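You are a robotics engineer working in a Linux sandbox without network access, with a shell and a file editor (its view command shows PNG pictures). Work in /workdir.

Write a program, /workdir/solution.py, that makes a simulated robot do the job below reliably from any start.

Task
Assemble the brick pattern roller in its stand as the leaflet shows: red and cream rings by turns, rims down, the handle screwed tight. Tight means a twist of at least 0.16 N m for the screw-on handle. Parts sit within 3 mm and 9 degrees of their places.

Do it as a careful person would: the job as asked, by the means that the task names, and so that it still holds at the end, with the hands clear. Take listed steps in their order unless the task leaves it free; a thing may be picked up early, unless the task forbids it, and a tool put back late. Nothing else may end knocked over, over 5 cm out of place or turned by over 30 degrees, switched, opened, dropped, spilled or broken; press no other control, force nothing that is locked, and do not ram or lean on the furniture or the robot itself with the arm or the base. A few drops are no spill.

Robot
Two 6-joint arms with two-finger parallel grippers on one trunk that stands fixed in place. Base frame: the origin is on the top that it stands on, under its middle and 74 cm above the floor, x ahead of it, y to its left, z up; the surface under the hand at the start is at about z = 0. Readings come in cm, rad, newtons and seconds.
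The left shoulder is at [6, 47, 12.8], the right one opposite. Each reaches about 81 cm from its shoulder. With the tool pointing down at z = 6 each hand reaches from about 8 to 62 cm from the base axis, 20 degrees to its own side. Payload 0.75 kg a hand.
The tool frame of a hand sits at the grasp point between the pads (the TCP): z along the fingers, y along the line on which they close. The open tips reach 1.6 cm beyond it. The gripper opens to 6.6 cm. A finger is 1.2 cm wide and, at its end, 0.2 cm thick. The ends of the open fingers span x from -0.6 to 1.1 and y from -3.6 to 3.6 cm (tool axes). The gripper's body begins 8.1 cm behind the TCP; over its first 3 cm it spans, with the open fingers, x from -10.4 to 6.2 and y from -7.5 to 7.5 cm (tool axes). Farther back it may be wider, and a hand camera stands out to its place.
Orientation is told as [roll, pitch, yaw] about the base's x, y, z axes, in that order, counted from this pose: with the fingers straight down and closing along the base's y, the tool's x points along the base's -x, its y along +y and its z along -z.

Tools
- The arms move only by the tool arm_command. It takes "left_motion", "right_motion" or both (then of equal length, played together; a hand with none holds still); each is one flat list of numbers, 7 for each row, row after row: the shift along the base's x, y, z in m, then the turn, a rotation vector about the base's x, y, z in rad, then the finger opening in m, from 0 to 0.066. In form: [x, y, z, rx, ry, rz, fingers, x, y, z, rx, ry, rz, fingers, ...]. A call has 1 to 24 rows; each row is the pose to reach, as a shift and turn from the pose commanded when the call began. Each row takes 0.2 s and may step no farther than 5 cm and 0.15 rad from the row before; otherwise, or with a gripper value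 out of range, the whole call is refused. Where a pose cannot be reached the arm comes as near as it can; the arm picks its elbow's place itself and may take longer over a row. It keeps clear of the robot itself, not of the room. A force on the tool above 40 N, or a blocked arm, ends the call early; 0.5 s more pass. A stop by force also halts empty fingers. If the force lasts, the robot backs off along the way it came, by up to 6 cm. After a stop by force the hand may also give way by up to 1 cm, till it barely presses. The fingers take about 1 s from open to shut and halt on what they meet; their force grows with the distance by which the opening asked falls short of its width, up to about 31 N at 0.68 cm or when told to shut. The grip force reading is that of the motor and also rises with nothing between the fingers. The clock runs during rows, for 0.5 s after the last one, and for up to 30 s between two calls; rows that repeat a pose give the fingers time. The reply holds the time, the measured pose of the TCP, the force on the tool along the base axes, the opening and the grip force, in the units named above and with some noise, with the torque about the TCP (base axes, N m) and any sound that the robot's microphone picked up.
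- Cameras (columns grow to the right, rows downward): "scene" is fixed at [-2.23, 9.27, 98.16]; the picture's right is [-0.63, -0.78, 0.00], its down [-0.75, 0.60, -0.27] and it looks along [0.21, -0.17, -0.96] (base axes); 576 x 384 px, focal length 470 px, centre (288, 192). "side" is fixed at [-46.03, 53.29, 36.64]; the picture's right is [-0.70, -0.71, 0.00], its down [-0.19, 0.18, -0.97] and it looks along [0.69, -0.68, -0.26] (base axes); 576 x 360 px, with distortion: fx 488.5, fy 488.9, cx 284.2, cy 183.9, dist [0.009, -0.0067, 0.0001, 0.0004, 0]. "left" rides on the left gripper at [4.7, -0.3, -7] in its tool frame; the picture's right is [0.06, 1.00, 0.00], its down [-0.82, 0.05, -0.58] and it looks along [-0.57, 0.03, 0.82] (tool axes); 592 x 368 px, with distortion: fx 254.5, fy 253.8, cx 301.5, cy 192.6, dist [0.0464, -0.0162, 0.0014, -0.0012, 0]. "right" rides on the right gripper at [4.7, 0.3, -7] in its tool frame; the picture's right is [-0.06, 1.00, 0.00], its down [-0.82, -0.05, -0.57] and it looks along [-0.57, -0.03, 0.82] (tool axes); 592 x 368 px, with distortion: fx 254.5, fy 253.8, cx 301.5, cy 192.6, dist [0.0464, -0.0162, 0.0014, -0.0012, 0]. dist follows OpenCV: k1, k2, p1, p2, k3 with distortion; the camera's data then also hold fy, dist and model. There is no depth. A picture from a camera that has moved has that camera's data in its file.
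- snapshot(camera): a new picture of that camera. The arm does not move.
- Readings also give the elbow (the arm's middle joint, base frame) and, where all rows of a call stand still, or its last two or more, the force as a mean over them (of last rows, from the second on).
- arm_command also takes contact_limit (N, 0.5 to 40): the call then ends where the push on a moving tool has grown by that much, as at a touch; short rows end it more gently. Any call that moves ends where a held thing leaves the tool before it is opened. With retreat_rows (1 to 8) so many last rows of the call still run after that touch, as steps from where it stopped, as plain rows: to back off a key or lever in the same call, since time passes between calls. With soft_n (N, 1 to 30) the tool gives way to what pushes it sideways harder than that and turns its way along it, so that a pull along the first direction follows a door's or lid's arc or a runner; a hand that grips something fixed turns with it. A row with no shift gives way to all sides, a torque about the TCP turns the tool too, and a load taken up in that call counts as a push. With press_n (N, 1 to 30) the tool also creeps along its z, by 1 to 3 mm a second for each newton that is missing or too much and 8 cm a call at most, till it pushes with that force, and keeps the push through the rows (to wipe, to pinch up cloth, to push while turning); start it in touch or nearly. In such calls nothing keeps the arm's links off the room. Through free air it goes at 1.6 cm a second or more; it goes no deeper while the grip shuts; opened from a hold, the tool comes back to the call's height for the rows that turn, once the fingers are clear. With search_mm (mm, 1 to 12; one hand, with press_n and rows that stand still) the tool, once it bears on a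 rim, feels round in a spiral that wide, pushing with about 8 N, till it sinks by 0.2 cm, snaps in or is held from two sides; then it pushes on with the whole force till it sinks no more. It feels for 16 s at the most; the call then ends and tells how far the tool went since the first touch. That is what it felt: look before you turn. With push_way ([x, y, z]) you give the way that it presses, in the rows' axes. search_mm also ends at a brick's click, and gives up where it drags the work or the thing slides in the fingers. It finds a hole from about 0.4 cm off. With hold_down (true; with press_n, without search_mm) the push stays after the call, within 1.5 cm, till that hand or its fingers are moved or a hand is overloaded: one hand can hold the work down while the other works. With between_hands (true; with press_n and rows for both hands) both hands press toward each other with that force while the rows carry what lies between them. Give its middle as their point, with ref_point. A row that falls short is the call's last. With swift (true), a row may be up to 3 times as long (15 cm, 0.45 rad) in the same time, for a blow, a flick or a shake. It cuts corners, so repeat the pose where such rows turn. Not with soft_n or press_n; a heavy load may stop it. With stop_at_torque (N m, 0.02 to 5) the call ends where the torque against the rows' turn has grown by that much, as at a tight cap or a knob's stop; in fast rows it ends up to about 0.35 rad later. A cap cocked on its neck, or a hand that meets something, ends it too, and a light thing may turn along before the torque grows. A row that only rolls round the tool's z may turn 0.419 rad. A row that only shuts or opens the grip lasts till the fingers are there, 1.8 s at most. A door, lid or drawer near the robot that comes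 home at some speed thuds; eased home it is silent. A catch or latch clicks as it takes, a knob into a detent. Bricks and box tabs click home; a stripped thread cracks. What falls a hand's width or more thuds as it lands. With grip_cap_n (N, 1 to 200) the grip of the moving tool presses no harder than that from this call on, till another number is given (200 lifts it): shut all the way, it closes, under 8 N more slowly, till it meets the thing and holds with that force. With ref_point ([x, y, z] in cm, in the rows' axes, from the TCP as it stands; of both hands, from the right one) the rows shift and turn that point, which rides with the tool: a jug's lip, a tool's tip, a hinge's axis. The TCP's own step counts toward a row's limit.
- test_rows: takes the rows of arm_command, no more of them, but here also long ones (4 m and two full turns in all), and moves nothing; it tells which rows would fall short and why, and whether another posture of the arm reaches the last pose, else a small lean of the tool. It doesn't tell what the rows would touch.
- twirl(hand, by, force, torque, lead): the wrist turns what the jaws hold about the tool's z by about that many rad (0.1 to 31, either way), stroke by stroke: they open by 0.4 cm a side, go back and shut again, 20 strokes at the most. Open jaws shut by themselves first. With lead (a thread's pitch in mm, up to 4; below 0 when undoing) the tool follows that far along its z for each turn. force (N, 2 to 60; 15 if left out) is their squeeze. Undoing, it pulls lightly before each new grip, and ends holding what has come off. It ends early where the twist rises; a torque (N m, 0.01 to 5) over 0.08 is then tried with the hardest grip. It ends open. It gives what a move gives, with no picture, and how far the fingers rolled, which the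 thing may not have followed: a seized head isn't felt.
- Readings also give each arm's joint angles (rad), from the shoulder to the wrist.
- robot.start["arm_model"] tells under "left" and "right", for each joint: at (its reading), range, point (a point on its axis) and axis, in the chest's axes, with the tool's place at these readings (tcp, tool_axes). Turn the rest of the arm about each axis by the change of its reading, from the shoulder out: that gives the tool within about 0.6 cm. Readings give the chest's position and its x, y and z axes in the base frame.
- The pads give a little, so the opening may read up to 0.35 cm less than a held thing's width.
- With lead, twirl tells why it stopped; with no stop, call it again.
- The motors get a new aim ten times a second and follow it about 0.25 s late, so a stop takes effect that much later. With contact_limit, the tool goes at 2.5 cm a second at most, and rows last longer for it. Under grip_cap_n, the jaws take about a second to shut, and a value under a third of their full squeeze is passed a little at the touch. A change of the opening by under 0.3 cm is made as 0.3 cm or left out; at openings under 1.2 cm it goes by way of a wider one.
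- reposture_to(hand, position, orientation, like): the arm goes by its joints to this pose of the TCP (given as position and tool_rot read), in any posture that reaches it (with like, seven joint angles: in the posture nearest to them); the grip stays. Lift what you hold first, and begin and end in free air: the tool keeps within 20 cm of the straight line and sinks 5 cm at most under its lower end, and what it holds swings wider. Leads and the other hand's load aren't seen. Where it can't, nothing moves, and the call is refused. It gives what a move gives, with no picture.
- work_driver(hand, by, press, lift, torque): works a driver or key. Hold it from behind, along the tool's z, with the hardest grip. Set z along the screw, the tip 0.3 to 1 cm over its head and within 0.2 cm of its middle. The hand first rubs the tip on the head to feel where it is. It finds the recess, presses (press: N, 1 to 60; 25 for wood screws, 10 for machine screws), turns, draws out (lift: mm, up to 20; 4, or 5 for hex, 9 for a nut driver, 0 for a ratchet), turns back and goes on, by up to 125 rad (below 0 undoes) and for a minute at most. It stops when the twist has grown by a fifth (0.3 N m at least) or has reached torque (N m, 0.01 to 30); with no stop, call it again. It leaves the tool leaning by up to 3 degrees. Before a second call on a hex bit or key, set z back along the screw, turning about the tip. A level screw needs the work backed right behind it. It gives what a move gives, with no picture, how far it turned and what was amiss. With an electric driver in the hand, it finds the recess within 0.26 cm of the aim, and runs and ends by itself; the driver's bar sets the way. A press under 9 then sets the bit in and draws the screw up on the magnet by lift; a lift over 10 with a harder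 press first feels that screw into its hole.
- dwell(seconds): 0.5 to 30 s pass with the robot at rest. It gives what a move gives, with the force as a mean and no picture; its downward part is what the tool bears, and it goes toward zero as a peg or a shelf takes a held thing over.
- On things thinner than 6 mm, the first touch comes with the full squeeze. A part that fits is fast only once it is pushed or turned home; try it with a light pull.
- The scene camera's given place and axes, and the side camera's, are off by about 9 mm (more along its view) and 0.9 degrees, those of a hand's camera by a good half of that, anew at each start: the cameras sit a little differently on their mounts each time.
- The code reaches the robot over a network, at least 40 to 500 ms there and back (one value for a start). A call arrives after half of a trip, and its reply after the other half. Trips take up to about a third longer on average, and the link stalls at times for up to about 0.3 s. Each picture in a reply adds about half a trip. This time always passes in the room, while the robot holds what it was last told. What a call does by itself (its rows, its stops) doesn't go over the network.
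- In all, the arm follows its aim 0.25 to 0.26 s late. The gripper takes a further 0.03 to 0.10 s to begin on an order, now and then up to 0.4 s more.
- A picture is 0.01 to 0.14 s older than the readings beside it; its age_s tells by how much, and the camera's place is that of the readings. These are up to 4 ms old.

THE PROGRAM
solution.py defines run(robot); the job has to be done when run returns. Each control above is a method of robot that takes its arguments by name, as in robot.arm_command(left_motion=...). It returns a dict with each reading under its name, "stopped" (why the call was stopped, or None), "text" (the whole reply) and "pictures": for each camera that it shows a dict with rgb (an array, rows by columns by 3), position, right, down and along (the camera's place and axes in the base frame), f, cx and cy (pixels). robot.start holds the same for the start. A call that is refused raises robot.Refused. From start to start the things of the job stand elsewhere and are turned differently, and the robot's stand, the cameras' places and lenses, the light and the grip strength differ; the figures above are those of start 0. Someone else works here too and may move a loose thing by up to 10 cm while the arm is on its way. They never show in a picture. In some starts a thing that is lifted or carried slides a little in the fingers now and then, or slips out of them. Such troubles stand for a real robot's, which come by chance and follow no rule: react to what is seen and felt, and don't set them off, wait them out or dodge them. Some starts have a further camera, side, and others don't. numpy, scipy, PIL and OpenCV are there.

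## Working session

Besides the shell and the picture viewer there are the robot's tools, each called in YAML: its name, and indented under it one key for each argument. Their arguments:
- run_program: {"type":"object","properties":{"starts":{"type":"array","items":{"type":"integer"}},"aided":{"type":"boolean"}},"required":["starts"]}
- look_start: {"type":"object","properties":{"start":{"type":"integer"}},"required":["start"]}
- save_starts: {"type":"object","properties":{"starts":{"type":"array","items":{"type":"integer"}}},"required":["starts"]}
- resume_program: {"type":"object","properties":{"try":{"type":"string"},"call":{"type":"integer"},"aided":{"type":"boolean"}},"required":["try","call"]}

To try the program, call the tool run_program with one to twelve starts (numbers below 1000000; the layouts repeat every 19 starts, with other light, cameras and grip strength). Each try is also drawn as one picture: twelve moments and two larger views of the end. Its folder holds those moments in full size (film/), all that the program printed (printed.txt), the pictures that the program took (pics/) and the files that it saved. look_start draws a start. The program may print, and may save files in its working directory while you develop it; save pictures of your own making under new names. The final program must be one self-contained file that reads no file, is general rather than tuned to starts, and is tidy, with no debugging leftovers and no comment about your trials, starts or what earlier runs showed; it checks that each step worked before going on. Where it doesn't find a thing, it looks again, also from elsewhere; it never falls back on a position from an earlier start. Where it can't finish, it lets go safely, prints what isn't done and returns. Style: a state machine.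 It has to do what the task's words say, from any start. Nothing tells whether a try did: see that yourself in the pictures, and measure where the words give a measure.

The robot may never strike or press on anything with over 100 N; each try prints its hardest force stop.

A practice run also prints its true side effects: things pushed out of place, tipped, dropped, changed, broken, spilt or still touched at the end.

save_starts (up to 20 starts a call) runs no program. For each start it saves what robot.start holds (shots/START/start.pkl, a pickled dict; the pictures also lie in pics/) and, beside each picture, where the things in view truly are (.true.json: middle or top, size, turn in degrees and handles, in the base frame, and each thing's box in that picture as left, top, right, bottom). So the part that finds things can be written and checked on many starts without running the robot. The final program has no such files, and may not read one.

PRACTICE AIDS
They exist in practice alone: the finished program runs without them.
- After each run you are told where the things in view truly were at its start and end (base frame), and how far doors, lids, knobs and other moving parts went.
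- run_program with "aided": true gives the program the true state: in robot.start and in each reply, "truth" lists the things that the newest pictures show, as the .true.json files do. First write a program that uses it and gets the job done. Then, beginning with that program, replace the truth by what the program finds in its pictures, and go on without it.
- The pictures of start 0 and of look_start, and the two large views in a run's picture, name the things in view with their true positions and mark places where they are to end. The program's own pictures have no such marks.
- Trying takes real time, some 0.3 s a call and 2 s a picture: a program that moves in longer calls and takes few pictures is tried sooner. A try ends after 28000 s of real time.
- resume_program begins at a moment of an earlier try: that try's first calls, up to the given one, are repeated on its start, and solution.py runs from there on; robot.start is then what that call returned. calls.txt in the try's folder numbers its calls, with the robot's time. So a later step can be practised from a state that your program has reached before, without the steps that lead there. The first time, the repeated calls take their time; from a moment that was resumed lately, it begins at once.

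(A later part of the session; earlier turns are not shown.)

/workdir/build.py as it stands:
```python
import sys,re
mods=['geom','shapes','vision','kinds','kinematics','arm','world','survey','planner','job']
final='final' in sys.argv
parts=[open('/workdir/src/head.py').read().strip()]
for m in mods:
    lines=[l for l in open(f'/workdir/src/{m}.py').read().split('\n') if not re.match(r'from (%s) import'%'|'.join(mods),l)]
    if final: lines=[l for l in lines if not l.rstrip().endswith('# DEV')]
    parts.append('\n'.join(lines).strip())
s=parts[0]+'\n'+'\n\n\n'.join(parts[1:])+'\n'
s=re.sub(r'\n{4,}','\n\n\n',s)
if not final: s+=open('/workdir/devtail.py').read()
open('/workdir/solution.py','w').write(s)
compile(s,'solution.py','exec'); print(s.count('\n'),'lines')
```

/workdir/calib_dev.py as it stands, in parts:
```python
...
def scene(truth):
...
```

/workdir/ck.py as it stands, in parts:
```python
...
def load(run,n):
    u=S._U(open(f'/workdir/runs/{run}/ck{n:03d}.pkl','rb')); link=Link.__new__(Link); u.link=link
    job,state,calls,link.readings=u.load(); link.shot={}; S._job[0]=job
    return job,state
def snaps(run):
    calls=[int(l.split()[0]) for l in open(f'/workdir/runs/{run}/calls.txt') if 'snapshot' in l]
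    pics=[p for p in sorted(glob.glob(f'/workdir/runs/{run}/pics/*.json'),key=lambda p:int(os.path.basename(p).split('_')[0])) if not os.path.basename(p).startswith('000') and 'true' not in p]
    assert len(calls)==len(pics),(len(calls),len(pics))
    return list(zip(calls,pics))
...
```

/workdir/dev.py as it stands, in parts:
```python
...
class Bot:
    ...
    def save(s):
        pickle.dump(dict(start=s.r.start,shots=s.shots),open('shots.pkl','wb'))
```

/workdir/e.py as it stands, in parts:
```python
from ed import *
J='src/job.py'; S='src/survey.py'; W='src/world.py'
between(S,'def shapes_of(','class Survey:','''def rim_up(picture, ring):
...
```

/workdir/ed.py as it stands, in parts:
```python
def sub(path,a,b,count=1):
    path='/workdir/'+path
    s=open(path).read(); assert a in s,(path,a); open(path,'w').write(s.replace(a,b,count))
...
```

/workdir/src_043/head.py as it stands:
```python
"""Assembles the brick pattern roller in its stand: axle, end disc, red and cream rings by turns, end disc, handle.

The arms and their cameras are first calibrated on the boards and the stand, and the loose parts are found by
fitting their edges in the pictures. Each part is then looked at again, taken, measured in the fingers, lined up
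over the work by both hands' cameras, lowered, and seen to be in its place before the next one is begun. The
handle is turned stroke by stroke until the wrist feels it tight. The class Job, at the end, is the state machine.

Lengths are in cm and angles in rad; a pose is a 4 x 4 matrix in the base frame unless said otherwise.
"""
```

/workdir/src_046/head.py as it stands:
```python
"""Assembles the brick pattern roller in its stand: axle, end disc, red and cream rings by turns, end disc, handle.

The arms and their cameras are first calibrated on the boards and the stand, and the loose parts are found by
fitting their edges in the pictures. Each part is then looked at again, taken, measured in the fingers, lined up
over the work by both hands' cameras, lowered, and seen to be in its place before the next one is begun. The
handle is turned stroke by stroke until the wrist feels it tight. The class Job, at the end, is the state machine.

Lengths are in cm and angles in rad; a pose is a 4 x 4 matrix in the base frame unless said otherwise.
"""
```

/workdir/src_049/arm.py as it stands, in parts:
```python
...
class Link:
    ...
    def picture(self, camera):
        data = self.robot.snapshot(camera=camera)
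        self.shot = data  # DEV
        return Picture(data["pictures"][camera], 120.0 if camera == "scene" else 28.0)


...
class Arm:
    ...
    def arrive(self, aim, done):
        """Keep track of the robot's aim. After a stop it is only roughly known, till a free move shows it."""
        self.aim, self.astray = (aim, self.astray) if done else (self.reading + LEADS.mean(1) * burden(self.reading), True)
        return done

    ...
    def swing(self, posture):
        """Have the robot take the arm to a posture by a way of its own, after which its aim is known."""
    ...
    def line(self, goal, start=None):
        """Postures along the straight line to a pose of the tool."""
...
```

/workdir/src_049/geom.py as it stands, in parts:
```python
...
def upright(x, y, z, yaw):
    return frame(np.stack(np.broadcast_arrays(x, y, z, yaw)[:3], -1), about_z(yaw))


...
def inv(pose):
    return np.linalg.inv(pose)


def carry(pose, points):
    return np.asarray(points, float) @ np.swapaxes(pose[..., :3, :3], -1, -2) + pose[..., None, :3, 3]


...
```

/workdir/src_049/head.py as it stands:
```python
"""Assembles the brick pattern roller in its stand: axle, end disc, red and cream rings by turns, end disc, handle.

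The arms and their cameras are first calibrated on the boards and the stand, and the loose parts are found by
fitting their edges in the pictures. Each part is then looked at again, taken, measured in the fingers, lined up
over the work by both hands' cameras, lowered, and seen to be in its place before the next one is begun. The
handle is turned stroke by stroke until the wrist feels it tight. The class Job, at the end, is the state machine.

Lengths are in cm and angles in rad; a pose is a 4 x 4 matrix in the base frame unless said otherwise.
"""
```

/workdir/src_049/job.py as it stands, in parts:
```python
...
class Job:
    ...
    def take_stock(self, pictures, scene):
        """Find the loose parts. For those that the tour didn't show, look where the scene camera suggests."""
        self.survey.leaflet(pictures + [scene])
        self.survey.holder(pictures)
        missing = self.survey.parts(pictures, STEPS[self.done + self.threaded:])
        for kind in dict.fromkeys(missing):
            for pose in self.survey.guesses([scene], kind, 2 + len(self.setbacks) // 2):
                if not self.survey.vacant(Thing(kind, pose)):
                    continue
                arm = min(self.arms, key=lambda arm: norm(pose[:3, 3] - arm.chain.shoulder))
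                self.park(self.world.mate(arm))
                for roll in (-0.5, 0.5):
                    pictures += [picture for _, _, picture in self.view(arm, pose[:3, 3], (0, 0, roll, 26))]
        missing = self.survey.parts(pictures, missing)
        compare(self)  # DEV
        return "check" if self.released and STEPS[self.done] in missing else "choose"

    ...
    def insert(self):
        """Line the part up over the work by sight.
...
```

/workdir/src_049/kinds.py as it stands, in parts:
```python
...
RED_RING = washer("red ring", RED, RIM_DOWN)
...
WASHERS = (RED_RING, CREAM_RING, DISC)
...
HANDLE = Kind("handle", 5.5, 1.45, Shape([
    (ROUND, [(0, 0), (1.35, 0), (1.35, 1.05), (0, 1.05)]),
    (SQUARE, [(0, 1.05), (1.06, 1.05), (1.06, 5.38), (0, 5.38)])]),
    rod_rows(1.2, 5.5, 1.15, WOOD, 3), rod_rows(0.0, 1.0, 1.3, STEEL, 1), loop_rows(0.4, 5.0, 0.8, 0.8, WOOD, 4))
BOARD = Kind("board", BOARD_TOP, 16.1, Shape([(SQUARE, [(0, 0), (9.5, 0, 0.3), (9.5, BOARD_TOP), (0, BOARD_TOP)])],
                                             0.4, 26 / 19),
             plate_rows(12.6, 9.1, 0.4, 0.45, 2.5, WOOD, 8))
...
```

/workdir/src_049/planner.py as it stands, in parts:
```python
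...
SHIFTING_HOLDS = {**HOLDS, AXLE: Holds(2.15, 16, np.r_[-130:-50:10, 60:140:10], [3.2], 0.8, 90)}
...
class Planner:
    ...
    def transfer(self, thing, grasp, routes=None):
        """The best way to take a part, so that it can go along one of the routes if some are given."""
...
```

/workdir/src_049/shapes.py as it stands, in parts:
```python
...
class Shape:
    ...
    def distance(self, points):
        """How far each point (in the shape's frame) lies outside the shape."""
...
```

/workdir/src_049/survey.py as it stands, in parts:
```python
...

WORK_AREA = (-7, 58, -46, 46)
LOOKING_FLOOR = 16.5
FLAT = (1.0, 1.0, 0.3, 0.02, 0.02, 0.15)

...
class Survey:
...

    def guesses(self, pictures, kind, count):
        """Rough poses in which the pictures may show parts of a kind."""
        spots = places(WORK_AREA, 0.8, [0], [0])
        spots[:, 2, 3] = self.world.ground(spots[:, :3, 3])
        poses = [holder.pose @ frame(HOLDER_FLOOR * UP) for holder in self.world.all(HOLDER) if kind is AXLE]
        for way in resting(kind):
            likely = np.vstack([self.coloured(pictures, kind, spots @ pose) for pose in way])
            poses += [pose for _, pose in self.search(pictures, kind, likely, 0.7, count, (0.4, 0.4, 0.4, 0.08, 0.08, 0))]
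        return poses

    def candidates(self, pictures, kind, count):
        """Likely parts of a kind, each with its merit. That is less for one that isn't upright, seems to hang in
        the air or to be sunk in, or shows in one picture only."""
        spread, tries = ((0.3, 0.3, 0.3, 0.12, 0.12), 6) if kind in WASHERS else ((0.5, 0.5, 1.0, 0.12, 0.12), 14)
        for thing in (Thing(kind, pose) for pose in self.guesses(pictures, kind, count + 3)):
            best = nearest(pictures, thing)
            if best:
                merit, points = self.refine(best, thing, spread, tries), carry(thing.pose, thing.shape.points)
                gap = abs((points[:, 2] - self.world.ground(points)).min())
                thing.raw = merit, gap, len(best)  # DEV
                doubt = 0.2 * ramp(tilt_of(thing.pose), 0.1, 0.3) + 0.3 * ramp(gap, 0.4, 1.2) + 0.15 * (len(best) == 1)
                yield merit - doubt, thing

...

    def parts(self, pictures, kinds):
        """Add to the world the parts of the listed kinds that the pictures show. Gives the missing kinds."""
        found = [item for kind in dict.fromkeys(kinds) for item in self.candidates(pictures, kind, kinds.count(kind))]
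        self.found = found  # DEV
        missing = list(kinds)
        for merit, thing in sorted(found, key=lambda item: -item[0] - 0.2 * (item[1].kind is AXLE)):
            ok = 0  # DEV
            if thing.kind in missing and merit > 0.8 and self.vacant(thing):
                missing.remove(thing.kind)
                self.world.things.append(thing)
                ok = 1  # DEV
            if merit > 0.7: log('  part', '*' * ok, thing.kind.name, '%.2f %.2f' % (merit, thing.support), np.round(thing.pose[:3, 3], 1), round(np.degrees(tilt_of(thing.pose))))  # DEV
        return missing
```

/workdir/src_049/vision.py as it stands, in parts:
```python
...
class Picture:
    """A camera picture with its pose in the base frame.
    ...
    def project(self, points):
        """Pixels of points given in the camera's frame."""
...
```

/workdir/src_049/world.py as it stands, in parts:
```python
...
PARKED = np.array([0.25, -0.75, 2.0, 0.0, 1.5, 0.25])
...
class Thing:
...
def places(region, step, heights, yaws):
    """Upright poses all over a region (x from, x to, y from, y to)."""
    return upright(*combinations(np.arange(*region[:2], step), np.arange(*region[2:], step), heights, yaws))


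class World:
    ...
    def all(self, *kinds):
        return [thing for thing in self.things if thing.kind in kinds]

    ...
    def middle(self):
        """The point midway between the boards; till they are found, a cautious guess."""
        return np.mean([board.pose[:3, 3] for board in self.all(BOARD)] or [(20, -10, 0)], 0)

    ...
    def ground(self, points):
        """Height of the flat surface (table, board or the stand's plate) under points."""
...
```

View /workdir/runs/050_start5024/film.png

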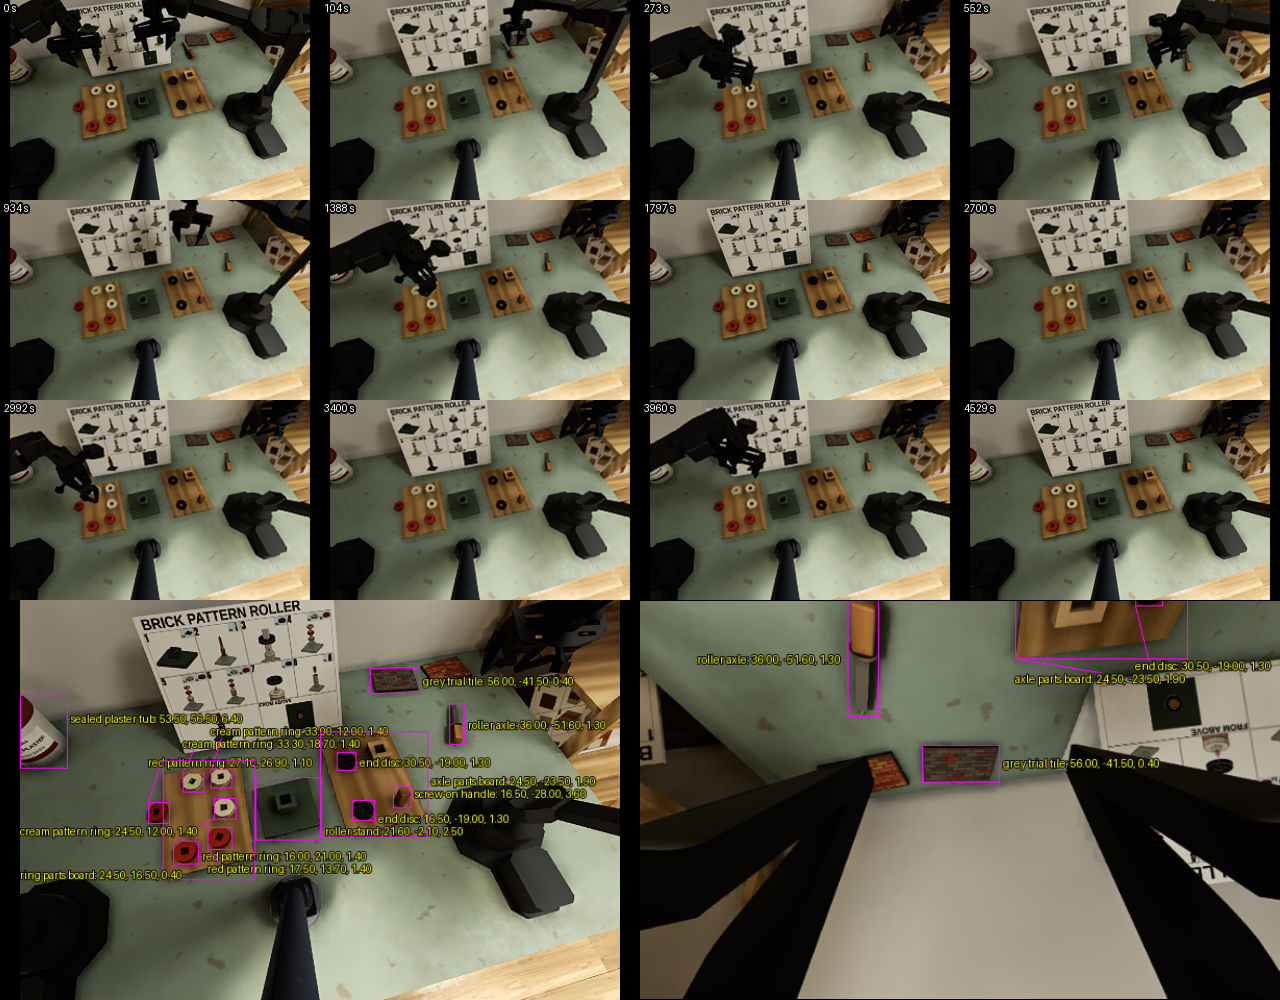

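View /workdir/runs/050_start5026/film.png

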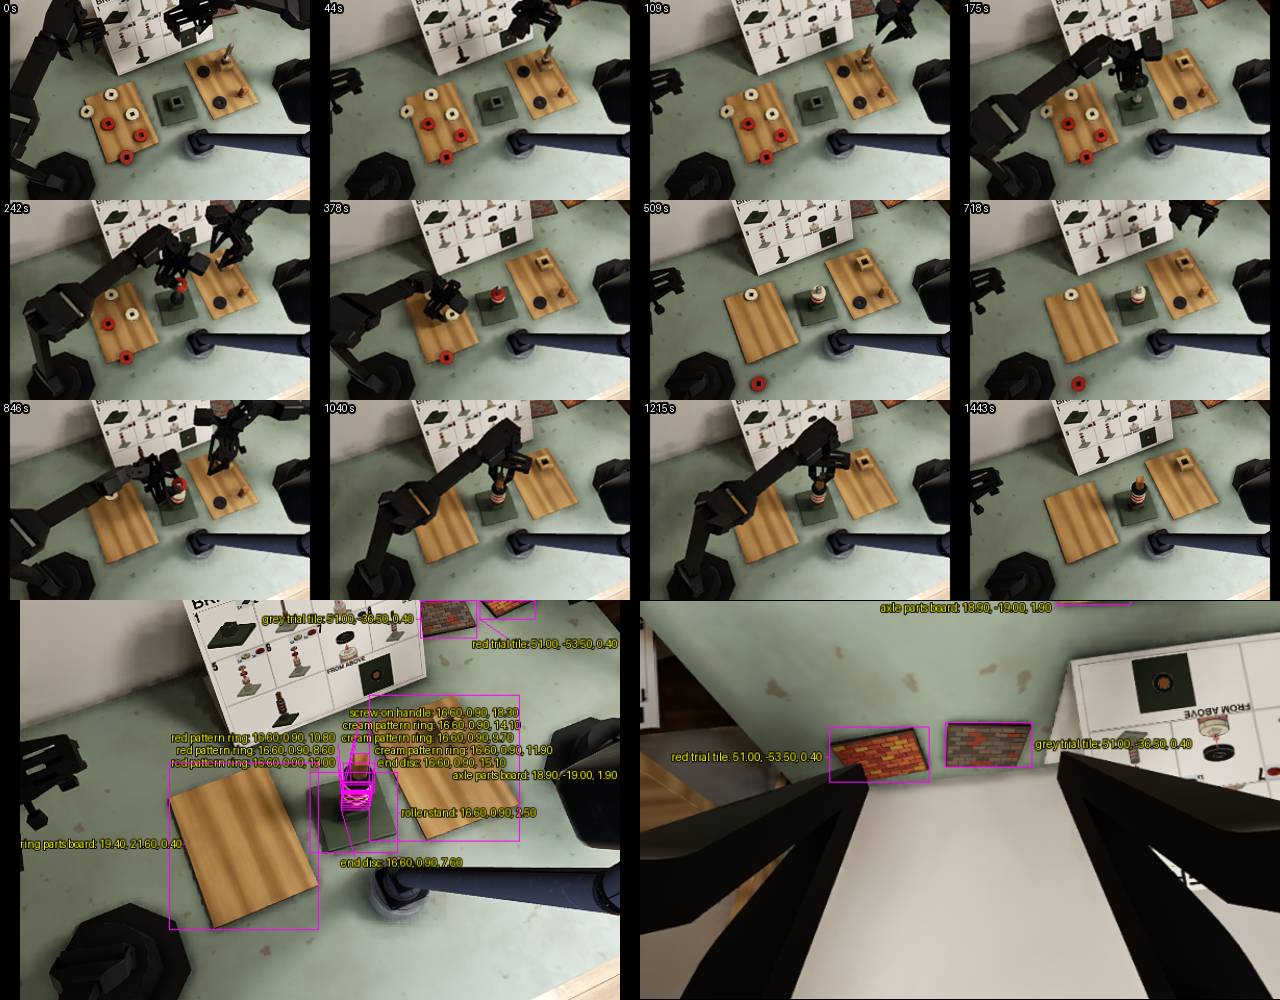

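```bash
cd /workdir; ls runs/050_start5026 runs/050_start5026/film | head -40; ls runs/050_start5026/pics | wc -l; cat runs/050_start5026/printed.txt; awk '{print $1,$2,$4}' runs/050_start5026/calls.txt | awk 'NR>1{ if ($2-p>8) print "gap",$0,$2-p} {p=$2}' | head -50; cat ck.py
```

```text
runs/050_start5026:
calls.txt
film
film.png
pics
printed.txt
solution.py

runs/050_start5026/film:
00_0s.png
01_44s.png
02_109s.png
03_175s.png
04_242s.png
05_378s.png
06_509s.png
07_718s.png
08_846s.png
09_1040s.png
10_1215s.png
11_1443s.png
402
Setback: the red ring is not as it was seen.
Setback: no red ring is within sight and reach.
Setback: no red ring is within sight and reach.
Setback: no red ring is within sight and reach.
Setback: the fingers did not get round the red ring.
Setback: the fingers did not get round the red ring.
Setback: the fingers did not get round the red ring.
Setback: the fingers did not get round the red ring.
Setback: the fingers did not get round the red ring.
Setback: the fingers did not get round the red ring.
The roller is assembled, and its handle is tightened to 0.34 N m.
gap 46 109.1 arm_command 34.4
gap 320 508.9 snapshot 10.9
gap 359 594.0 snapshot 11.6
gap 399 679.2 snapshot 10.6
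gap 438 761.1 arm_command 16.7
"""load checkpoints offline"""
import os,sys,glob,json,re,numpy as np,importlib.util
from PIL import Image
os.makedirs('/tmp/ck',exist_ok=True); os.chdir('/tmp/ck')
sys.path.insert(0,'/workdir')
import solution as S
from solution import *
def load(run,n):
    u=S._U(open(f'/workdir/runs/{run}/ck{n:03d}.pkl','rb')); link=Link.__new__(Link); u.link=link
    job,state,calls,link.readings=u.load(); link.shot={}; S._job[0]=job
    return job,state
def snaps(run):
    calls=[int(l.split()[0]) for l in open(f'/workdir/runs/{run}/calls.txt') if 'snapshot' in l]
    pics=[p for p in sorted(glob.glob(f'/workdir/runs/{run}/pics/*.json'),key=lambda p:int(os.path.basename(p).split('_')[0])) if not os.path.basename(p).startswith('000') and 'true' not in p]
    assert len(calls)==len(pics),(len(calls),len(pics))
    return list(zip(calls,pics))
def read(f):
    j=json.load(open(f)); j['rgb']=np.array(Image.open(f[:-4]+'png'))[...,:3]; return j
def states(run):
    return [(m.group(1),int(m.group(2)),int(m.group(3))) for m in re.finditer(r'STATE (\w+) call (\d+) done (\d+)',open(f'/workdir/runs/{run}/log.txt').read())]
def set_tool(arm,tool):
    q=arm.chain.posture(tool,arm.posture)-arm.offsets
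    arm.link.readings[arm.side+'_joint angles']=list(np.insert(q,2,0))
def feed(job,f): job.link.picture=lambda camera: Picture(read(f))
out=[]
S.log=lambda *a: out.append(' '.join(str(x) for x in a))
S.show=lambda *a: None
```

```bash
cd /workdir; python build.py >/dev/null; export OMP_NUM_THREADS=1; cat > t26.py <<'EOF'
from ck import *
import cv2,pickle
ims=[]
for s in (8,10,2,13):
    st=pickle.load(open(f'/workdir/shots/{s}/start.pkl','rb'))
    T=json.load(open(glob.glob(f'/workdir/shots/{s}/**/*scene.true.json',recursive=True)[0]))
    T=T if isinstance(T,list) else T['things']
    mid=np.mean([t.get('centre',t.get('middle')) for t in T if 'board' in t['name']],0)*(1,1,0)
    for cam in ('scene','side'):
        if cam not in st['pictures']: continue
        p=Picture(st['pictures'][cam])
        # top view
        xs=np.arange(70,-60,-0.3); ys=np.arange(90,-90,-0.3)
        X,Y=np.meshgrid(xs,ys,indexing='ij'); P=np.stack([X,Y,0*X],-1)+mid
        L=carry(inv(p.pose),P.reshape(-1,3)); px=p.project(L).reshape(*X.shape,2).astype(np.float32)
        im=cv2.remap(p.rgb,px,None,cv2.INTER_LINEAR).copy()
        for v in range(-80,90,20):
            c=int((90-v)/0.3); cv2.line(im,(c,0),(c,im.shape[0]),(0,255,255),1); cv2.putText(im,str(v),(c+2,12),0,0.4,(255,255,0))
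        for v in range(-40,70,20):
            r=int((70-v)/0.3); cv2.line(im,(0,r),(im.shape[1],r),(0,255,255),1); cv2.putText(im,str(v),(2,r-2),0,0.4,(255,255,0))
        cv2.putText(im,f'{s} {cam} {mid[:2].round(1)}',(5,im.shape[0]-5),0,0.5,(255,255,255))
        ims.append(im)
ims=ims[:6]
while len(ims)<6: ims.append(0*ims[0])
Image.fromarray(np.vstack([np.hstack(ims[k:k+2]) for k in (0,2,4)])).save('/workdir/v/top.png')
EOF
python t26.py
```

```text
(no output)
```

View /workdir/v/top.png

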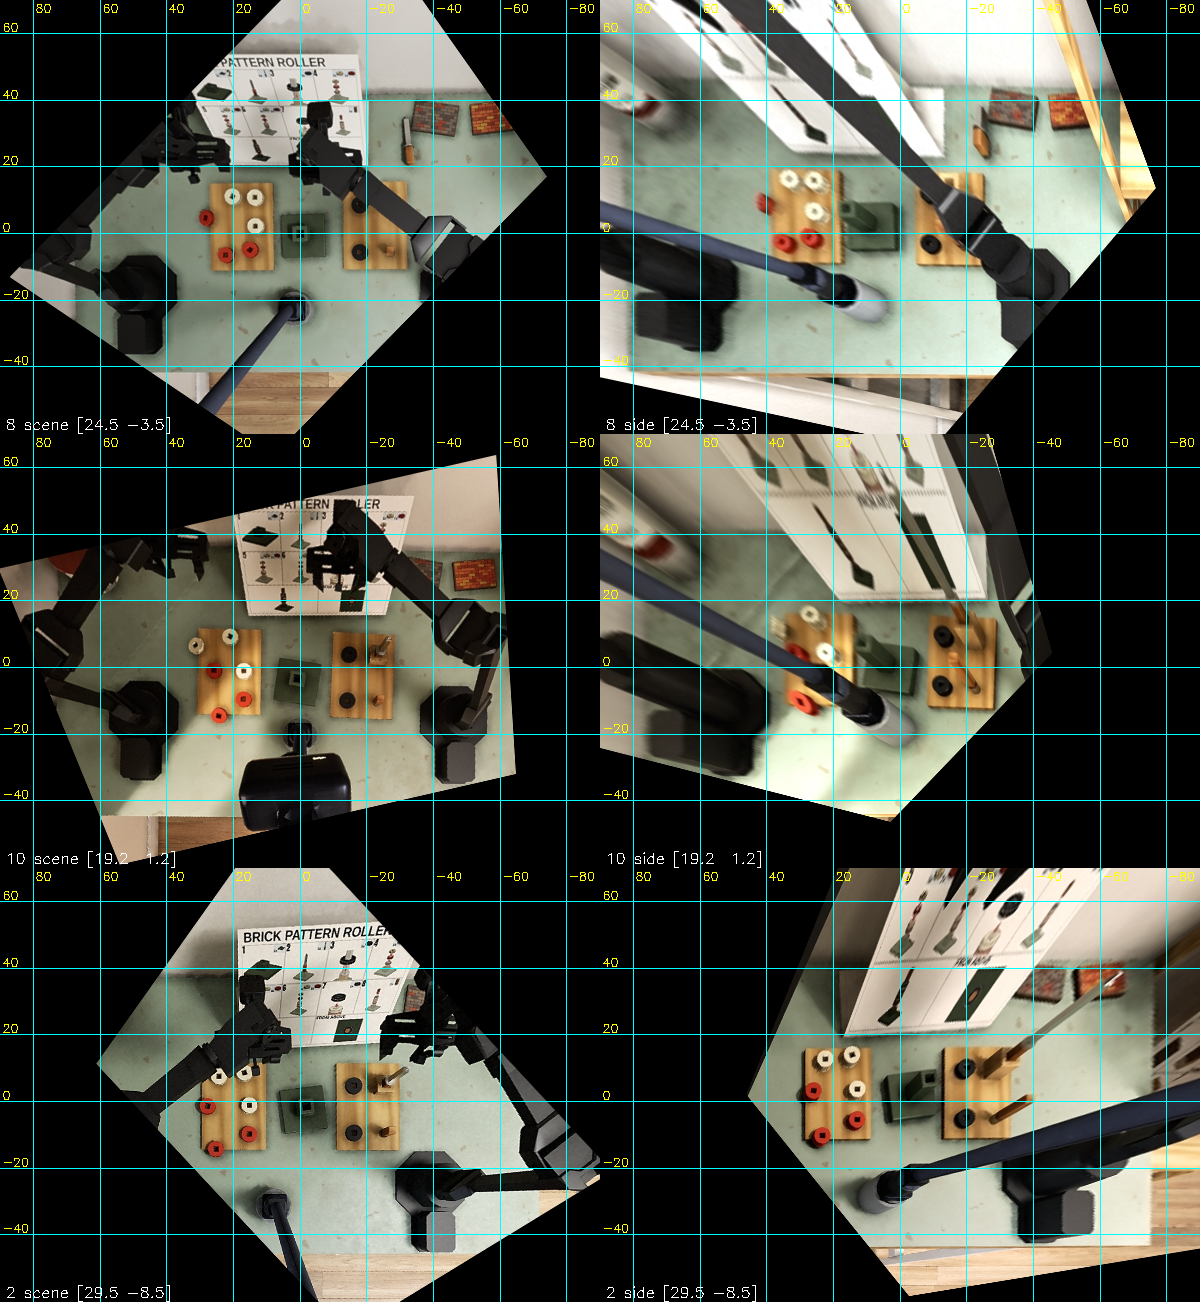

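```bash
cd /workdir; cat > /tmp/e4.py <<'EOF'
from ed import *
sub('src/survey.py', '''WORK_AREA = (-7, 58, -46, 46)
''', '''WORK_AREA = (-7, 58, -46, 46)
TABLE = np.array((-42, 37, -70, 70))    # from midway between the boards
''')
sub('src/survey.py', '''    def guesses(self, pictures, kind, count):
        """Rough poses in which the pictures may show parts of a kind."""
        spots = places(WORK_AREA, 0.8, [0], [0])
''', '''    def guesses(self, pictures, kind, count, anywhere):
        """Rough poses in which the pictures may show parts of a kind, in the work area or anywhere on the table."""
        spots = places(TABLE + np.repeat(self.world.middle[:2], 2) if anywhere else WORK_AREA, 0.8, [0], [0])
''')
sub('src/survey.py', '''    def candidates(self, pictures, kind, count):''', '''    def candidates(self, pictures, kind, count, anywhere):''')
sub('src/survey.py', '''self.guesses(pictures, kind, count + 3)):''', '''self.guesses(pictures, kind, count + 3, anywhere)):''')
sub('src/survey.py', '''    def parts(self, pictures, kinds):''', '''    def parts(self, pictures, kinds, anywhere=False):''')
sub('src/survey.py', '''        found = [item for kind in dict.fromkeys(kinds) for item in self.candidates(pictures, kind, kinds.count(kind))]
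''', '''        found = [item for kind in dict.fromkeys(kinds)
                 for item in self.candidates(pictures, kind, kinds.count(kind), anywhere)]
''')
sub('src/job.py', '''self.survey.guesses([scene], kind, 2 + len(self.setbacks) // 2):''', '''self.survey.guesses([scene], kind, 2 + len(self.setbacks) // 2, anywhere=True):''')
sub('src/job.py', '''        missing = self.survey.parts(pictures, missing)
''', '''        missing = self.survey.parts(pictures, missing, anywhere=True)
''')
EOF
python /tmp/e4.py; python build.py; ls stunt.py
```

```text
2089 lines
ls: cannot access 'stunt.py': No such file or directory
```

run_program:
  starts: [5024,5026]

```text
start 5024: the program ran to its end; ended at 1037 s after 660 calls; force stops 0; side effects: none; picture: runs/051_start5024/film.png
truly, at the start (base frame, cm): roller stand middle [21.6, -2.1, 2.5], turned -88.0 degrees; roller axle middle [49.3, -33.4, 1.3], turned -85.0 degrees; end disc middle [16.5, -19.0, 1.3], turned -90.0 degrees; red pattern ring middle [16.0, 21.0, 1.4], turned -90.0 degrees; cream pattern ring middle [24.5, 12.0, 1.4], turned -90.0 degrees; red pattern ring middle [17.5, 13.7, 1.4], turned 147.0 degrees; cream pattern ring middle [33.3, 18.7, 1.4], turned 56.0 degrees; red pattern ring middle [27.1, 26.9, 1.1], turned 164.0 degrees; cream pattern ring middle [33.0, 12.0, 1.4], turned -90.0 degrees; end disc middle [30.5, -19.0, 1.3], turned -90.0 degrees; screw-on handle middle [16.5, -28.0, 3.6], turned -90.0 degrees; ring parts board middle [24.5, 16.5, 0.4], turned -90.0 degrees; axle parts board middle [24.5, -23.5, 1.9], turned -90.0 degrees; roller leaflet middle [52.4, -0.6, 13.3], turned -91.0 degrees; grey trial tile middle [56.0, -41.5, 0.4], turned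 -99.0 degrees
truly, at the end (base frame, cm): roller stand middle [21.6, -2.1, 2.5], turned -88.0 degrees; roller axle middle [21.6, -2.1, 9.1], turned -1.0 degrees; end disc middle [21.6, -2.1, 15.1], turned 175.0 degrees; red pattern ring middle [21.6, -2.1, 13.0], turned -3.0 degrees; cream pattern ring middle [21.6, -2.1, 11.9], turned -93.0 degrees; red pattern ring middle [21.6, -2.1, 10.8], turned 177.0 degrees; cream pattern ring middle [21.6, -2.1, 14.1], turned -94.0 degrees; red pattern ring middle [21.6, -2.1, 8.6], turned -2.0 degrees; cream pattern ring middle [21.6, -2.1, 9.7], turned -92.0 degrees; end disc middle [21.6, -2.1, 7.6], turned 89.0 degrees; screw-on handle middle [21.6, -2.1, 18.3], turned 17.0 degrees; axle parts board middle [24.5, -23.5, 1.9], turned -90.0 degrees; ring parts board middle [24.5, 16.5, 0.4], turned -90.0 degrees; sealed plaster tub middle [53.5, 56.5, 6.4], turned -75.0 degrees; grey trial tile middle [56.0, -41.5, 0.4], turned -99.0 degrees
Setback: the axle lay awkwardly.
The roller is assembled, and its handle is tightened to 0.31 N m.

start 5026: the program ran to its end; ended at 1070 s after 686 calls; force stops 0; side effects: none; picture: runs/051_start5026/film.png
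truly, at the start (base frame, cm): roller stand middle [16.6, 0.9, 2.5], turned -98.0 degrees; roller axle middle [24.9, -23.2, 8.3], turned -92.0 degrees; end disc middle [11.1, -14.2, 1.3], turned -92.0 degrees; red pattern ring middle [6.0, 24.3, 1.2], turned 78.0 degrees; cream pattern ring middle [19.5, 17.0, 1.4], turned -90.0 degrees; red pattern ring middle [11.0, 17.0, 1.4], turned -90.0 degrees; cream pattern ring middle [27.0, 31.5, 1.2], turned -59.0 degrees; red pattern ring middle [19.5, 26.0, 1.4], turned -90.0 degrees; cream pattern ring middle [29.8, 21.3, 1.4], turned 156.0 degrees; end disc middle [25.1, -14.7, 1.3], turned -92.0 degrees; screw-on handle middle [10.8, -23.2, 3.6], turned -92.0 degrees; roller leaflet middle [47.0, -4.7, 13.3], turned -88.0 degrees; axle parts board middle [19.0, -19.0, 1.9], turned -92.0 degrees; ring parts board middle [19.5, 21.5, 0.4], turned -90.0 degrees; sealed plaster tub middle [48.5, 61.5, 6.4], turned -75.0 degrees; grey trial tile middle [51.0, -36.5, 0.4], turned -99.0 degrees
truly, at the end (base frame, cm): roller stand middle [16.6, 0.9, 2.5], turned -98.0 degrees; roller axle middle [16.6, 0.9, 9.1], turned -10.0 degrees; end disc middle [16.6, 0.9, 15.1], turned -104.0 degrees; red pattern ring middle [16.6, 0.9, 10.8], turned 78.0 degrees; cream pattern ring middle [16.6, 0.9, 11.9], turned -103.0 degrees; red pattern ring middle [16.6, 0.9, 8.6], turned -101.0 degrees; cream pattern ring middle [16.6, 0.9, 9.7], turned 78.0 degrees; red pattern ring middle [16.6, 0.9, 13.0], turned -103.0 degrees; cream pattern ring middle [16.6, 0.9, 14.1], turned -104.0 degrees; end disc middle [16.6, 0.9, 7.6], turned 169.0 degrees; screw-on handle middle [16.6, 0.9, 18.3], turned -40.0 degrees; ring parts board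 middle [19.4, 21.5, 0.4], turned -90.0 degrees; axle parts board middle [18.9, -19.2, 1.9], turned -92.0 degrees; sealed plaster tub middle [48.5, 61.5, 6.4], turned -75.0 degrees; grey trial tile middle [51.0, -36.5, 0.4], turned -99.0 degrees; red trial tile middle [51.0, -53.5, 0.4], turned -84.0 degrees
The roller is assembled, and its handle is tightened to 0.31 N m.
```

```bash
cd /workdir; sed -n 312,322p runs/050_start5026/calls.txt; grep -E "STATE choose.*done 5" runs/051_start5026/log.txt; echo; awk '{print $1,$2,$4}' runs/050_start5024/calls.txt | sed -n 40,75p | tr '\n' ';'; grep -E "STATE" runs/051_start5024/log.txt | head -5; ls runs/050_start5024/pics/*scene.png | head -4
```

```text
312 480.5 s snapshot
313 484.6 s arm_command
314 484.9 s snapshot
315 488.8 s arm_command
316 489.1 s snapshot
317 492.8 s arm_command
318 493.1 s snapshot
319 498.0 s arm_command
320 508.9 s snapshot
321 512.5 s arm_command
322 512.8 s snapshot
391 STATE choose call 243 done 5

40 59.4 snapshot;41 62.3 arm_command;42 62.5 snapshot;43 66.1 arm_command;44 66.3 snapshot;45 71.0 arm_command;46 104.4 arm_command;47 104.6 snapshot;48 106.2 arm_command;49 106.4 snapshot;50 107.8 arm_command;51 109.2 arm_command;52 110.1 arm_command;53 111.7 arm_command;54 111.9 snapshot;55 121.4 arm_command;56 121.6 snapshot;57 123.6 arm_command;58 124.9 arm_command;59 126.2 arm_command;60 127.9 arm_command;61 128.1 snapshot;62 129.7 arm_command;63 129.9 snapshot;64 131.2 arm_command;65 132.6 arm_command;66 133.6 arm_command;67 135.8 arm_command;68 136.0 snapshot;69 137.9 arm_command;70 139.3 arm_command;71 143.2 arm_command;72 143.4 snapshot;73 147.8 arm_command;74 148.1 snapshot;75 153.3 arm_command;0 STATE get_bearings call 0 done 0
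72 STATE choose call 45 done 0
72 STATE pick call 45 done 0
112 STATE inspect call 53 done 0
112 STATE set_down call 54 done 0
runs/050_start5024/pics/000_scene.png
runs/050_start5024/pics/008_scene.png
runs/050_start5024/pics/088_scene.png
runs/050_start5024/pics/1049_scene.png
```

```bash
cd /workdir; cat > /tmp/sc.py <<'EOF'
import sys; sys.path.insert(0,'/workdir')
from ck import *
for run in sys.argv[1:]: print(run,[c for c,p in snaps(run) if 'scene' in p])
EOF
python /tmp/sc.py 050_start5024 050_start5026
cat > patch.py <<'EOF'
job.link.readings = robot.start
for arm in job.arms:
    arm.arrive(None, False); arm.load = None
    arm.swing(PARKED)
job.setbacks = ['pretended']
EOF
echo "051_start5026/ck243.pkl look_round" > resume.txt; ls runs/051_start5026/ck243.pkl
```

```text
050_start5024 [7, 72, 149, 192, 279, 364, 523, 621, 736, 850, 990, 1112, 1253, 1396, 1552, 1710]
050_start5026 [7, 281, 320, 359, 399]
runs/051_start5026/ck243.pkl
```

resume_program:
  try: "050_start5026"
  call: 319

```text
start 5026: the program ran to its end; ended at 1706 s after 737 calls; force stops 0; side effects: none; picture: runs/052_start5026/film.png
truly, at the start (base frame, cm): roller stand middle [16.6, 0.9, 2.5], turned -98.0 degrees; roller axle middle [24.9, -23.2, 8.3], turned -92.0 degrees; end disc middle [11.1, -14.2, 1.3], turned -92.0 degrees; red pattern ring middle [6.0, 24.3, 1.2], turned 78.0 degrees; cream pattern ring middle [19.5, 17.0, 1.4], turned -90.0 degrees; red pattern ring middle [11.0, 17.0, 1.4], turned -90.0 degrees; cream pattern ring middle [27.0, 31.5, 1.2], turned -59.0 degrees; red pattern ring middle [19.5, 26.0, 1.4], turned -90.0 degrees; cream pattern ring middle [29.8, 21.3, 1.4], turned 156.0 degrees; end disc middle [25.1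, -14.7, 1.3], turned -92.0 degrees; screw-on handle middle [10.8, -23.2, 3.6], turned -92.0 degrees; roller leaflet middle [47.0, -4.7, 13.3], turned -88.0 degrees; axle parts board middle [19.0, -19.0, 1.9], turned -92.0 degrees; ring parts board middle [19.5, 21.5, 0.4], turned -90.0 degrees; sealed plaster tub middle [48.5, 61.5, 6.4], turned -75.0 degrees; grey trial tile middle [51.0, -36.5, 0.4], turned -99.0 degrees
truly, at the end (base frame, cm): roller stand middle [16.6, 0.9, 2.5], turned -98.0 degrees; roller axle middle [16.6, 0.9, 9.1], turned -8.0 degrees; end disc middle [11.1, -14.3, 1.3], turned -92.0 degrees; red pattern ring middle [16.6, 1.0, 14.1], turned -98.0 degrees; cream pattern ring middle [16.6, 1.0, 11.9], turned -98.0 degrees; red pattern ring middle [16.6, 0.9, 8.6], turned -98.0 degrees; cream pattern ring middle [16.6, 0.9, 9.7], turned 82.0 degrees; red pattern ring middle [16.6, 1.0, 10.8], turned -98.0 degrees; cream pattern ring middle [16.6, 1.0, 13.0], turned -98.0 degrees; end disc middle [16.6, 0.9, 7.6], turned -98.0 degrees; screw-on handle middle [10.8, -23.3, 3.6], turned -92.0 degrees; ring parts board middle [19.4, 21.6, 0.4], turned -90.0 degrees; axle parts board middle [18.9, -19.0, 1.9], turned -92.0 degrees; sealed plaster tub middle [48.5, 61.5, 6.4], turned -75.0 degrees; grey trial tile middle [51.0, -36.5, 0.4], turned -99.0 degrees; red trial tile middle [51.0, -53.5, 0.4], turned -84.0 degrees
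Setback: the cream ring is stuck on its way.
Setback: the cream ring is stuck on its way.
Setback: the fingers did not get round the red ring.
Setback: the fingers did not get round the red ring.
Setback: the fingers did not get round the red ring.
Setback: the fingers did not get round the red ring.
Setback: the fingers did not get round the red ring.
Setback: the fingers did not get round the red ring.
Setback: the fingers did not get round the red ring.
Setback: the red ring is stuck on its way.
Setback: the red ring is stuck on its way.
Setback: the red ring is stuck on its way.
Setback: the red ring is stuck on its way.
Setback: the red ring is stuck on its way.
Setback: the red ring is stuck on its way.
Setback: the red ring is stuck on its way.
Setback: the red ring is not to be seen on the work.
Setback: the red ring is stuck on its way.
Setback: the red ring is stuck on its way.
Stopped: the red ring is stuck on its way. Still to be put on: red ring, cream ring, end disc, handle. The handle is not screwed home.
```

```bash
cd /workdir; grep -E "part |plan red|TEXT|TROUBLE|REFUSED|look red|settle|STATE (look|choose)" runs/052_start5026/log.txt | awk '/plan red/{n++} n<=8' | cut -c1-330 | grep -v "settle [12]" | head -90
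```

```text
500 STATE look_round call 245 done 5
565   part * end disc 1.50 0.73 [ 10.9 -14.2   0.8] 3
565   part * cream ring 1.35 0.62 [29.6 21.4  0.9] 4
565   part * red ring 1.32 0.66 [-1.2 30.2 -0.2] 1
565   part * handle 1.21 0.67 [ 10.6 -23.2   0.7] 1
565   part  handle 0.94 0.56 [39.9  5.1 -0.1] 7
565   part  handle 0.77 0.64 [ 23.8 -23.3  -1.5] 7
591 STATE choose call 292 done 5
603   settle 0 [ 0.16   0.08  -0.081 -0.     0.004  0.003]
605   settle 0 [-0.089 -0.093  0.015  0.002  0.005 -0.002]
635   settle 0 [ 0.012 -0.058  0.116  0.006  0.002  0.003]
642   settle end [-0.039  0.074 -0.114 -0.002  0.001 -0.001]
652   settle 0 [-0.196 -0.083 -0.112  0.002 -0.003  0.005]
658   settle end [ 0.231 -0.084  0.068  0.002 -0.002 -0.002]
673 TROUBLE the cream ring is stuck on its way -> pick
683   settle 0 [-0.044 -0.065  0.075  0.     0.     0.001]
685   settle 0 [ 0.068 -0.038  0.012  0.002  0.     0.002]
709   settle 0 [-0.031  0.052  0.098  0.001 -0.001  0.001]
716   settle end [-0.041 -0.015 -0.056  0.005  0.002 -0.003]
730   settle 0 [-0.054  0.048  0.081 -0.001 -0.001 -0.002]
753 TROUBLE the cream ring is stuck on its way -> pick
765   settle 0 [ 0.003 -0.029  0.063  0.004 -0.001 -0.   ]
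767   settle 0 [0.003 0.029 0.005 0.    0.004 0.003]
784   settle 0 [ 0.061 -0.05   0.043  0.001 -0.001 -0.002]
789   settle 0 [ 0.171 -0.016  0.096  0.002  0.004 -0.005]
795   settle end [ 0.18   0.056 -0.186  0.001 -0.    -0.005]
811 STATE choose call 430 done 6
811 plan red ring 9.1 left lean 40 [-1.204 30.187 -0.246] [ 1.043 -0.188  2.585  0.617  1.258 -2.504]
826 look red ring 1.50 0.76 [ 0.413 -0.144  0.214  0.015 -0.023 -0.058]
828   settle 0 [ 0.14   0.089 -0.001 -0.005  0.004  0.005]
828 look red ring 1.55 0.80 [ 0.023 -0.068 -0.047 -0.005 -0.004  0.004]
830   TEXT arm_command left hand out of reach, approached as far as the arm can: row 1 (row 1: the arm would meet the robot's body; short by 0.6 cm and 0.0 rad)
830   settle 0 [ 0.083  0.205 -1.958  0.002  0.     0.001]
831 TROUBLE the fingers did not get round the red ring -> choose
831 STATE choose call 439 done 6
831 plan red ring 8.7 left lean 40 [-0.855 29.851 -0.087] [ 1.087 -0.178  2.545  0.586  1.267 -2.485]
832 look red ring 1.44 0.72 [-0.043  0.106  0.049  0.005 -0.001  0.003]
834   settle 0 [ 0.07   0.02   0.056 -0.001 -0.007  0.005]
834 look red ring 1.57 0.82 [ 0.005 -0.046 -0.042 -0.003  0.003 -0.005]
836   TEXT arm_command left hand out of reach, approached as far as the arm can: row 1 (row 1: the arm would meet the robot's body; short by 1.3 cm and 0.0 rad)
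836   settle 0 [ 0.024 -0.015 -2.443 -0.002 -0.002  0.002]
838 TROUBLE the fingers did not get round the red ring -> choose
838 STATE choose call 445 done 6
838 plan red ring 9.7 left lean 40 [-0.869 29.92  -0.081] [ 1.086 -0.177  2.545  0.585  1.269 -2.485]
838 look red ring 1.45 0.73 [0.037 0.031 0.041 0.007 0.005 0.   ]
840   settle 0 [ 0.035 -0.082 -0.015  0.001 -0.007  0.005]
840 look red ring 1.54 0.80 [-0.027 -0.033  0.02  -0.007 -0.007 -0.005]
842   TEXT arm_command left hand out of reach, approached as far as the arm can: row 1 (row 1: the arm would meet the robot's body; short by 1.1 cm and 0.0 rad)
842   settle 0 [ 0.12  -0.039 -2.297  0.005 -0.012 -0.006]
843 TROUBLE the fingers did not get round the red ring -> choose
843 STATE choose call 451 done 6
843 plan red ring 10.4 left lean 40 [-0.861 29.914 -0.02 ] [ 1.089 -0.179  2.542  0.583  1.272 -2.484]
844 look red ring 1.48 0.75 [ 0.077  0.028  0.011  0.003 -0.004  0.007]
846   settle 0 [ 0.002  0.022  0.006  0.002 -0.013  0.009]
846 look red ring 1.55 0.81 [-0.053 -0.085 -0.054 -0.007  0.001  0.001]
848   TEXT arm_command left hand out of reach, approached as far as the arm can: row 1 (row 1: the arm would meet the robot's body; short by 0.9 cm and 0.0 rad)
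848   settle 0 [-0.006 -0.005 -2.273  0.01  -0.01   0.005]
849 TROUBLE the fingers did not get round the red ring -> choose
849 STATE choose call 457 done 6
849 plan red ring 11.7 left lean 40 [-0.86  29.852 -0.064] [ 1.086 -0.184  2.548  0.587  1.266 -2.485]
850 look red ring 1.49 0.76 [-0.011  0.066  0.042  0.007  0.003 -0.004]
852   settle 0 [ 0.063  0.16   0.085 -0.003 -0.007  0.005]
852 look red ring 1.53 0.79 [-0.001 -0.042 -0.045 -0.004 -0.001 -0.002]
854   TEXT arm_command left hand out of reach, approached as far as the arm can: row 1 (row 1: the arm would meet the robot's body; short by 0.7 cm and 0.0 rad)
854   settle 0 [ 0.03   0.135 -2.011 -0.002 -0.009 -0.001]
855 TROUBLE the fingers did not get round the red ring -> choose
855 STATE choose call 463 done 6
855 plan red ring 13.0 left lean 40 [-0.862 29.879 -0.067] [ 1.09  -0.178  2.543  0.584  1.269 -2.484]
856 look red ring 1.47 0.74 [ 0.053  0.059  0.076  0.004 -0.002  0.004]
858   settle 0 [-0.002 -0.009  0.147 -0.005 -0.004  0.004]
858 look red ring 1.57 0.82 [-0.037 -0.074 -0.063 -0.006  0.     0.002]
859   TEXT arm_command left hand out of reach, approached as far as the arm can: row 1 (row 1: the arm would meet the robot's body; short by 1.1 cm and 0.0 rad)
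859   settle 0 [ 0.039 -0.002 -2.302 -0.    -0.003  0.001]
861 TROUBLE the fingers did not get round the red ring -> choose
861 STATE choose call 469 done 6
861 plan red ring 14.5 left lean 40 [-0.853 29.86  -0.054] [ 1.086 -0.183  2.547  0.586  1.267 -2.483]
862 look red ring 1.46 0.73 [ 0.006  0.065  0.05   0.004  0.003 -0.003]
864   settle 0 [ 0.014 -0.061 -0.066  0.003 -0.014 -0.   ]
864 look red ring 1.57 0.81 [-0.088  0.017 -0.084 -0.    -0.    -0.004]
865   TEXT arm_command left hand out of reach, approached as far as the arm can: row 1 (row 1: the arm would meet the robot's body; short by 0.9 cm and 0.0 rad)
865   settle 0 [-0.032  0.084 -2.264 -0.003 -0.014 -0.004]
867 TROUBLE the fingers did not get round the red ring -> choose
867 STATE choose call 475 done 6
867 plan red ring 15.9 left lean 50 [-0.899 29.966 -0.088] [ 1.116  0.095  2.373  0.543  1.419 -2.696]
869 look red ring 1.47 0.74 [-0.094 -0.074 -0.115 -0.005  0.006  0.02 ]
870   settle 0 [ 0.114  0.092 -0.105  0.001 -0.005  0.005]
870 look red ring 1.37 0.72 [ 0.06   0.029 -0.013  0.001 -0.    -0.005]
872   settle 0 [-0.037  0.028 -0.036  0.001  0.004  0.003]
897   settle 0 [ 0.138 -0.15   0.003  0.009 -0.012 -0.001]
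903   settle end [-0.188 -0.289 -0.056  0.008 -0.01   0.01 ]
```

```bash
cd /workdir; rm -f resume.txt; mv patch.py patch_off.py; export OMP_NUM_THREADS=1; cat src/kinematics.py; cat > t27.py <<'EOF'
from ck import *
import sys
job,_=load('051_start5026',243); w=job.world
print([ (a.side,a.offsets.round(3),a.chain.limits[0].round(2)) for a in job.arms])
w.things=[t for t in w.things if t.kind not in WASHERS and t.kind is not HANDLE]
for a in job.arms: a.shunned.clear()
def cost(kind,x,y,holds):
    p=upright(x,y,0,0.3); p[2,3]=w.ground(p[None,:3,3])[0]
    t=Thing(kind,p); w.things.append(t)
    c=job.planner.transfer(t,holds); w.things.remove(t)
    return c
for x in np.arange(12,-9,-2.0):
    row=''
    for y in np.arange(38,-39,-2.0):
        if min(w.distance(np.array([[x,y,1.5]]),tuple(w.all(BOARD))))<2.4: row+='#'; continue
        c=cost(RED_RING,x,y,SHIFTING_HOLDS[RED_RING])
        row+='.' if not np.isfinite(c.cost) else str(int(round(np.degrees(np.arccos(-c.hold[2,2]))/10)))
    print('%4d'%x,row)
EOF
python t27.py
```

```text
from geom import *

JOINTS = [0, 1, 3, 4, 5, 6]


class Chain:
    """An arm's waist, shoulder, elbow and three wrist joints. Works on one posture or on many at once."""

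    def __init__(self, model, chest):
        points, tcp = np.array(model["point"])[JOINTS], np.array(model["tcp"])
        axes, at = np.array(model["axis"])[JOINTS], np.array(model["at"])[JOINTS]
        self.limits = np.array(model["range"])[JOINTS] + (0.08, -0.08)
        self.limits[4, 0] = 0.15    # the wrist never passes through straight
        self.sense = np.sign(axes[0, 2])
        self.shoulder = points[1] + chest
        self.upper = (points[2] - points[1]) @ about_z(self.sense * at[0]) @ about_y(at[1])
        self.fore, self.hand = np.linalg.norm(points[4] - points[2]), np.linalg.norm(tcp - points[4])

    def links(self, q):
        """The elbow, the wrist and the tool's pose."""
        waist = about_z(self.sense * q[..., 0])
        elbow = self.shoulder + waist @ about_y(q[..., 1]) @ self.upper
        fore = waist @ about_y(q[..., 1] + q[..., 2])
        wrist = elbow + self.fore * fore[..., 2]
        axes = fore @ about_z(self.sense * q[..., 3]) @ about_y(q[..., 4]) @ about_z(self.sense * q[..., 5])
        return elbow, wrist, frame(wrist + self.hand * axes[..., 2], axes)

    def crook(self, q):
        """The top of the upper arm, where it bends forward to the elbow."""
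        return self.shoulder + self.upper[2] * (about_z(self.sense * q[..., 0]) @ about_y(q[..., 1]))[..., 2]

    def tool(self, q):
        return self.links(q)[2]

    def solve(self, pose):
        """The posture that reaches a pose with the wrist bent forward, and the room left in the arm's reach."""
        to_wrist = pose[..., :3, 3] - self.hand * pose[..., :3, 2] - self.shoulder
        heading = np.arctan2(to_wrist[..., 1], to_wrist[..., 0])
        distance, upper = np.linalg.norm(to_wrist, axis=-1), np.linalg.norm(self.upper)
        bend = np.arccos(np.clip((distance ** 2 - upper ** 2 - self.fore ** 2) / (2 * upper * self.fore), -1, 1))
        lean = np.arccos(to_wrist[..., 2] / distance) - np.arctan2(self.fore * np.sin(bend),
                                                                    upper + self.fore * np.cos(bend))
        crank = np.arctan2(self.upper[0], self.upper[2])
        rest = np.swapaxes(about_z(heading) @ about_y(lean + bend), -1, -2) @ pose[..., :3, :3]
        first, last = np.arctan2(rest[..., 1, 2], rest[..., 0, 2]), np.arctan2(rest[..., 2, 1], -rest[..., 2, 0])
        joints = [self.sense * heading, lean - crank, bend + crank,
                  self.sense * first, np.arccos(np.clip(rest[..., 2, 2], -1, 1)), self.sense * last]
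        return np.stack(joints, -1), upper + self.fore - distance

    def posture(self, pose, like):
        """The posture for one pose that is nearest to another."""
        return like + wrap(self.solve(pose)[0] - like)

    def slack(self, q):
        """How far (rad) the posture is from the nearest end of a joint's usable range."""
        return np.minimum(q - self.limits[:, 0], self.limits[:, 1] - q).min(-1)
[('left', array([ 0.02 ,  0.01 , -0.015, -0.057,  0.016, -0.005]), array([-2.97,  1.33])), ('right', array([ 0.006,  0.009, -0.017, -0.015,  0.023,  0.045]), array([-2.97,  1.33]))]
  12 #######################################
  10 #######################################
   8 #######################################
   6 #######################################
   4 #######################################
   2 #######################################
   0 #######################################
  -2 #######################################
  -4 #######################################
  -6 #######################################
  -8 #######################################
```

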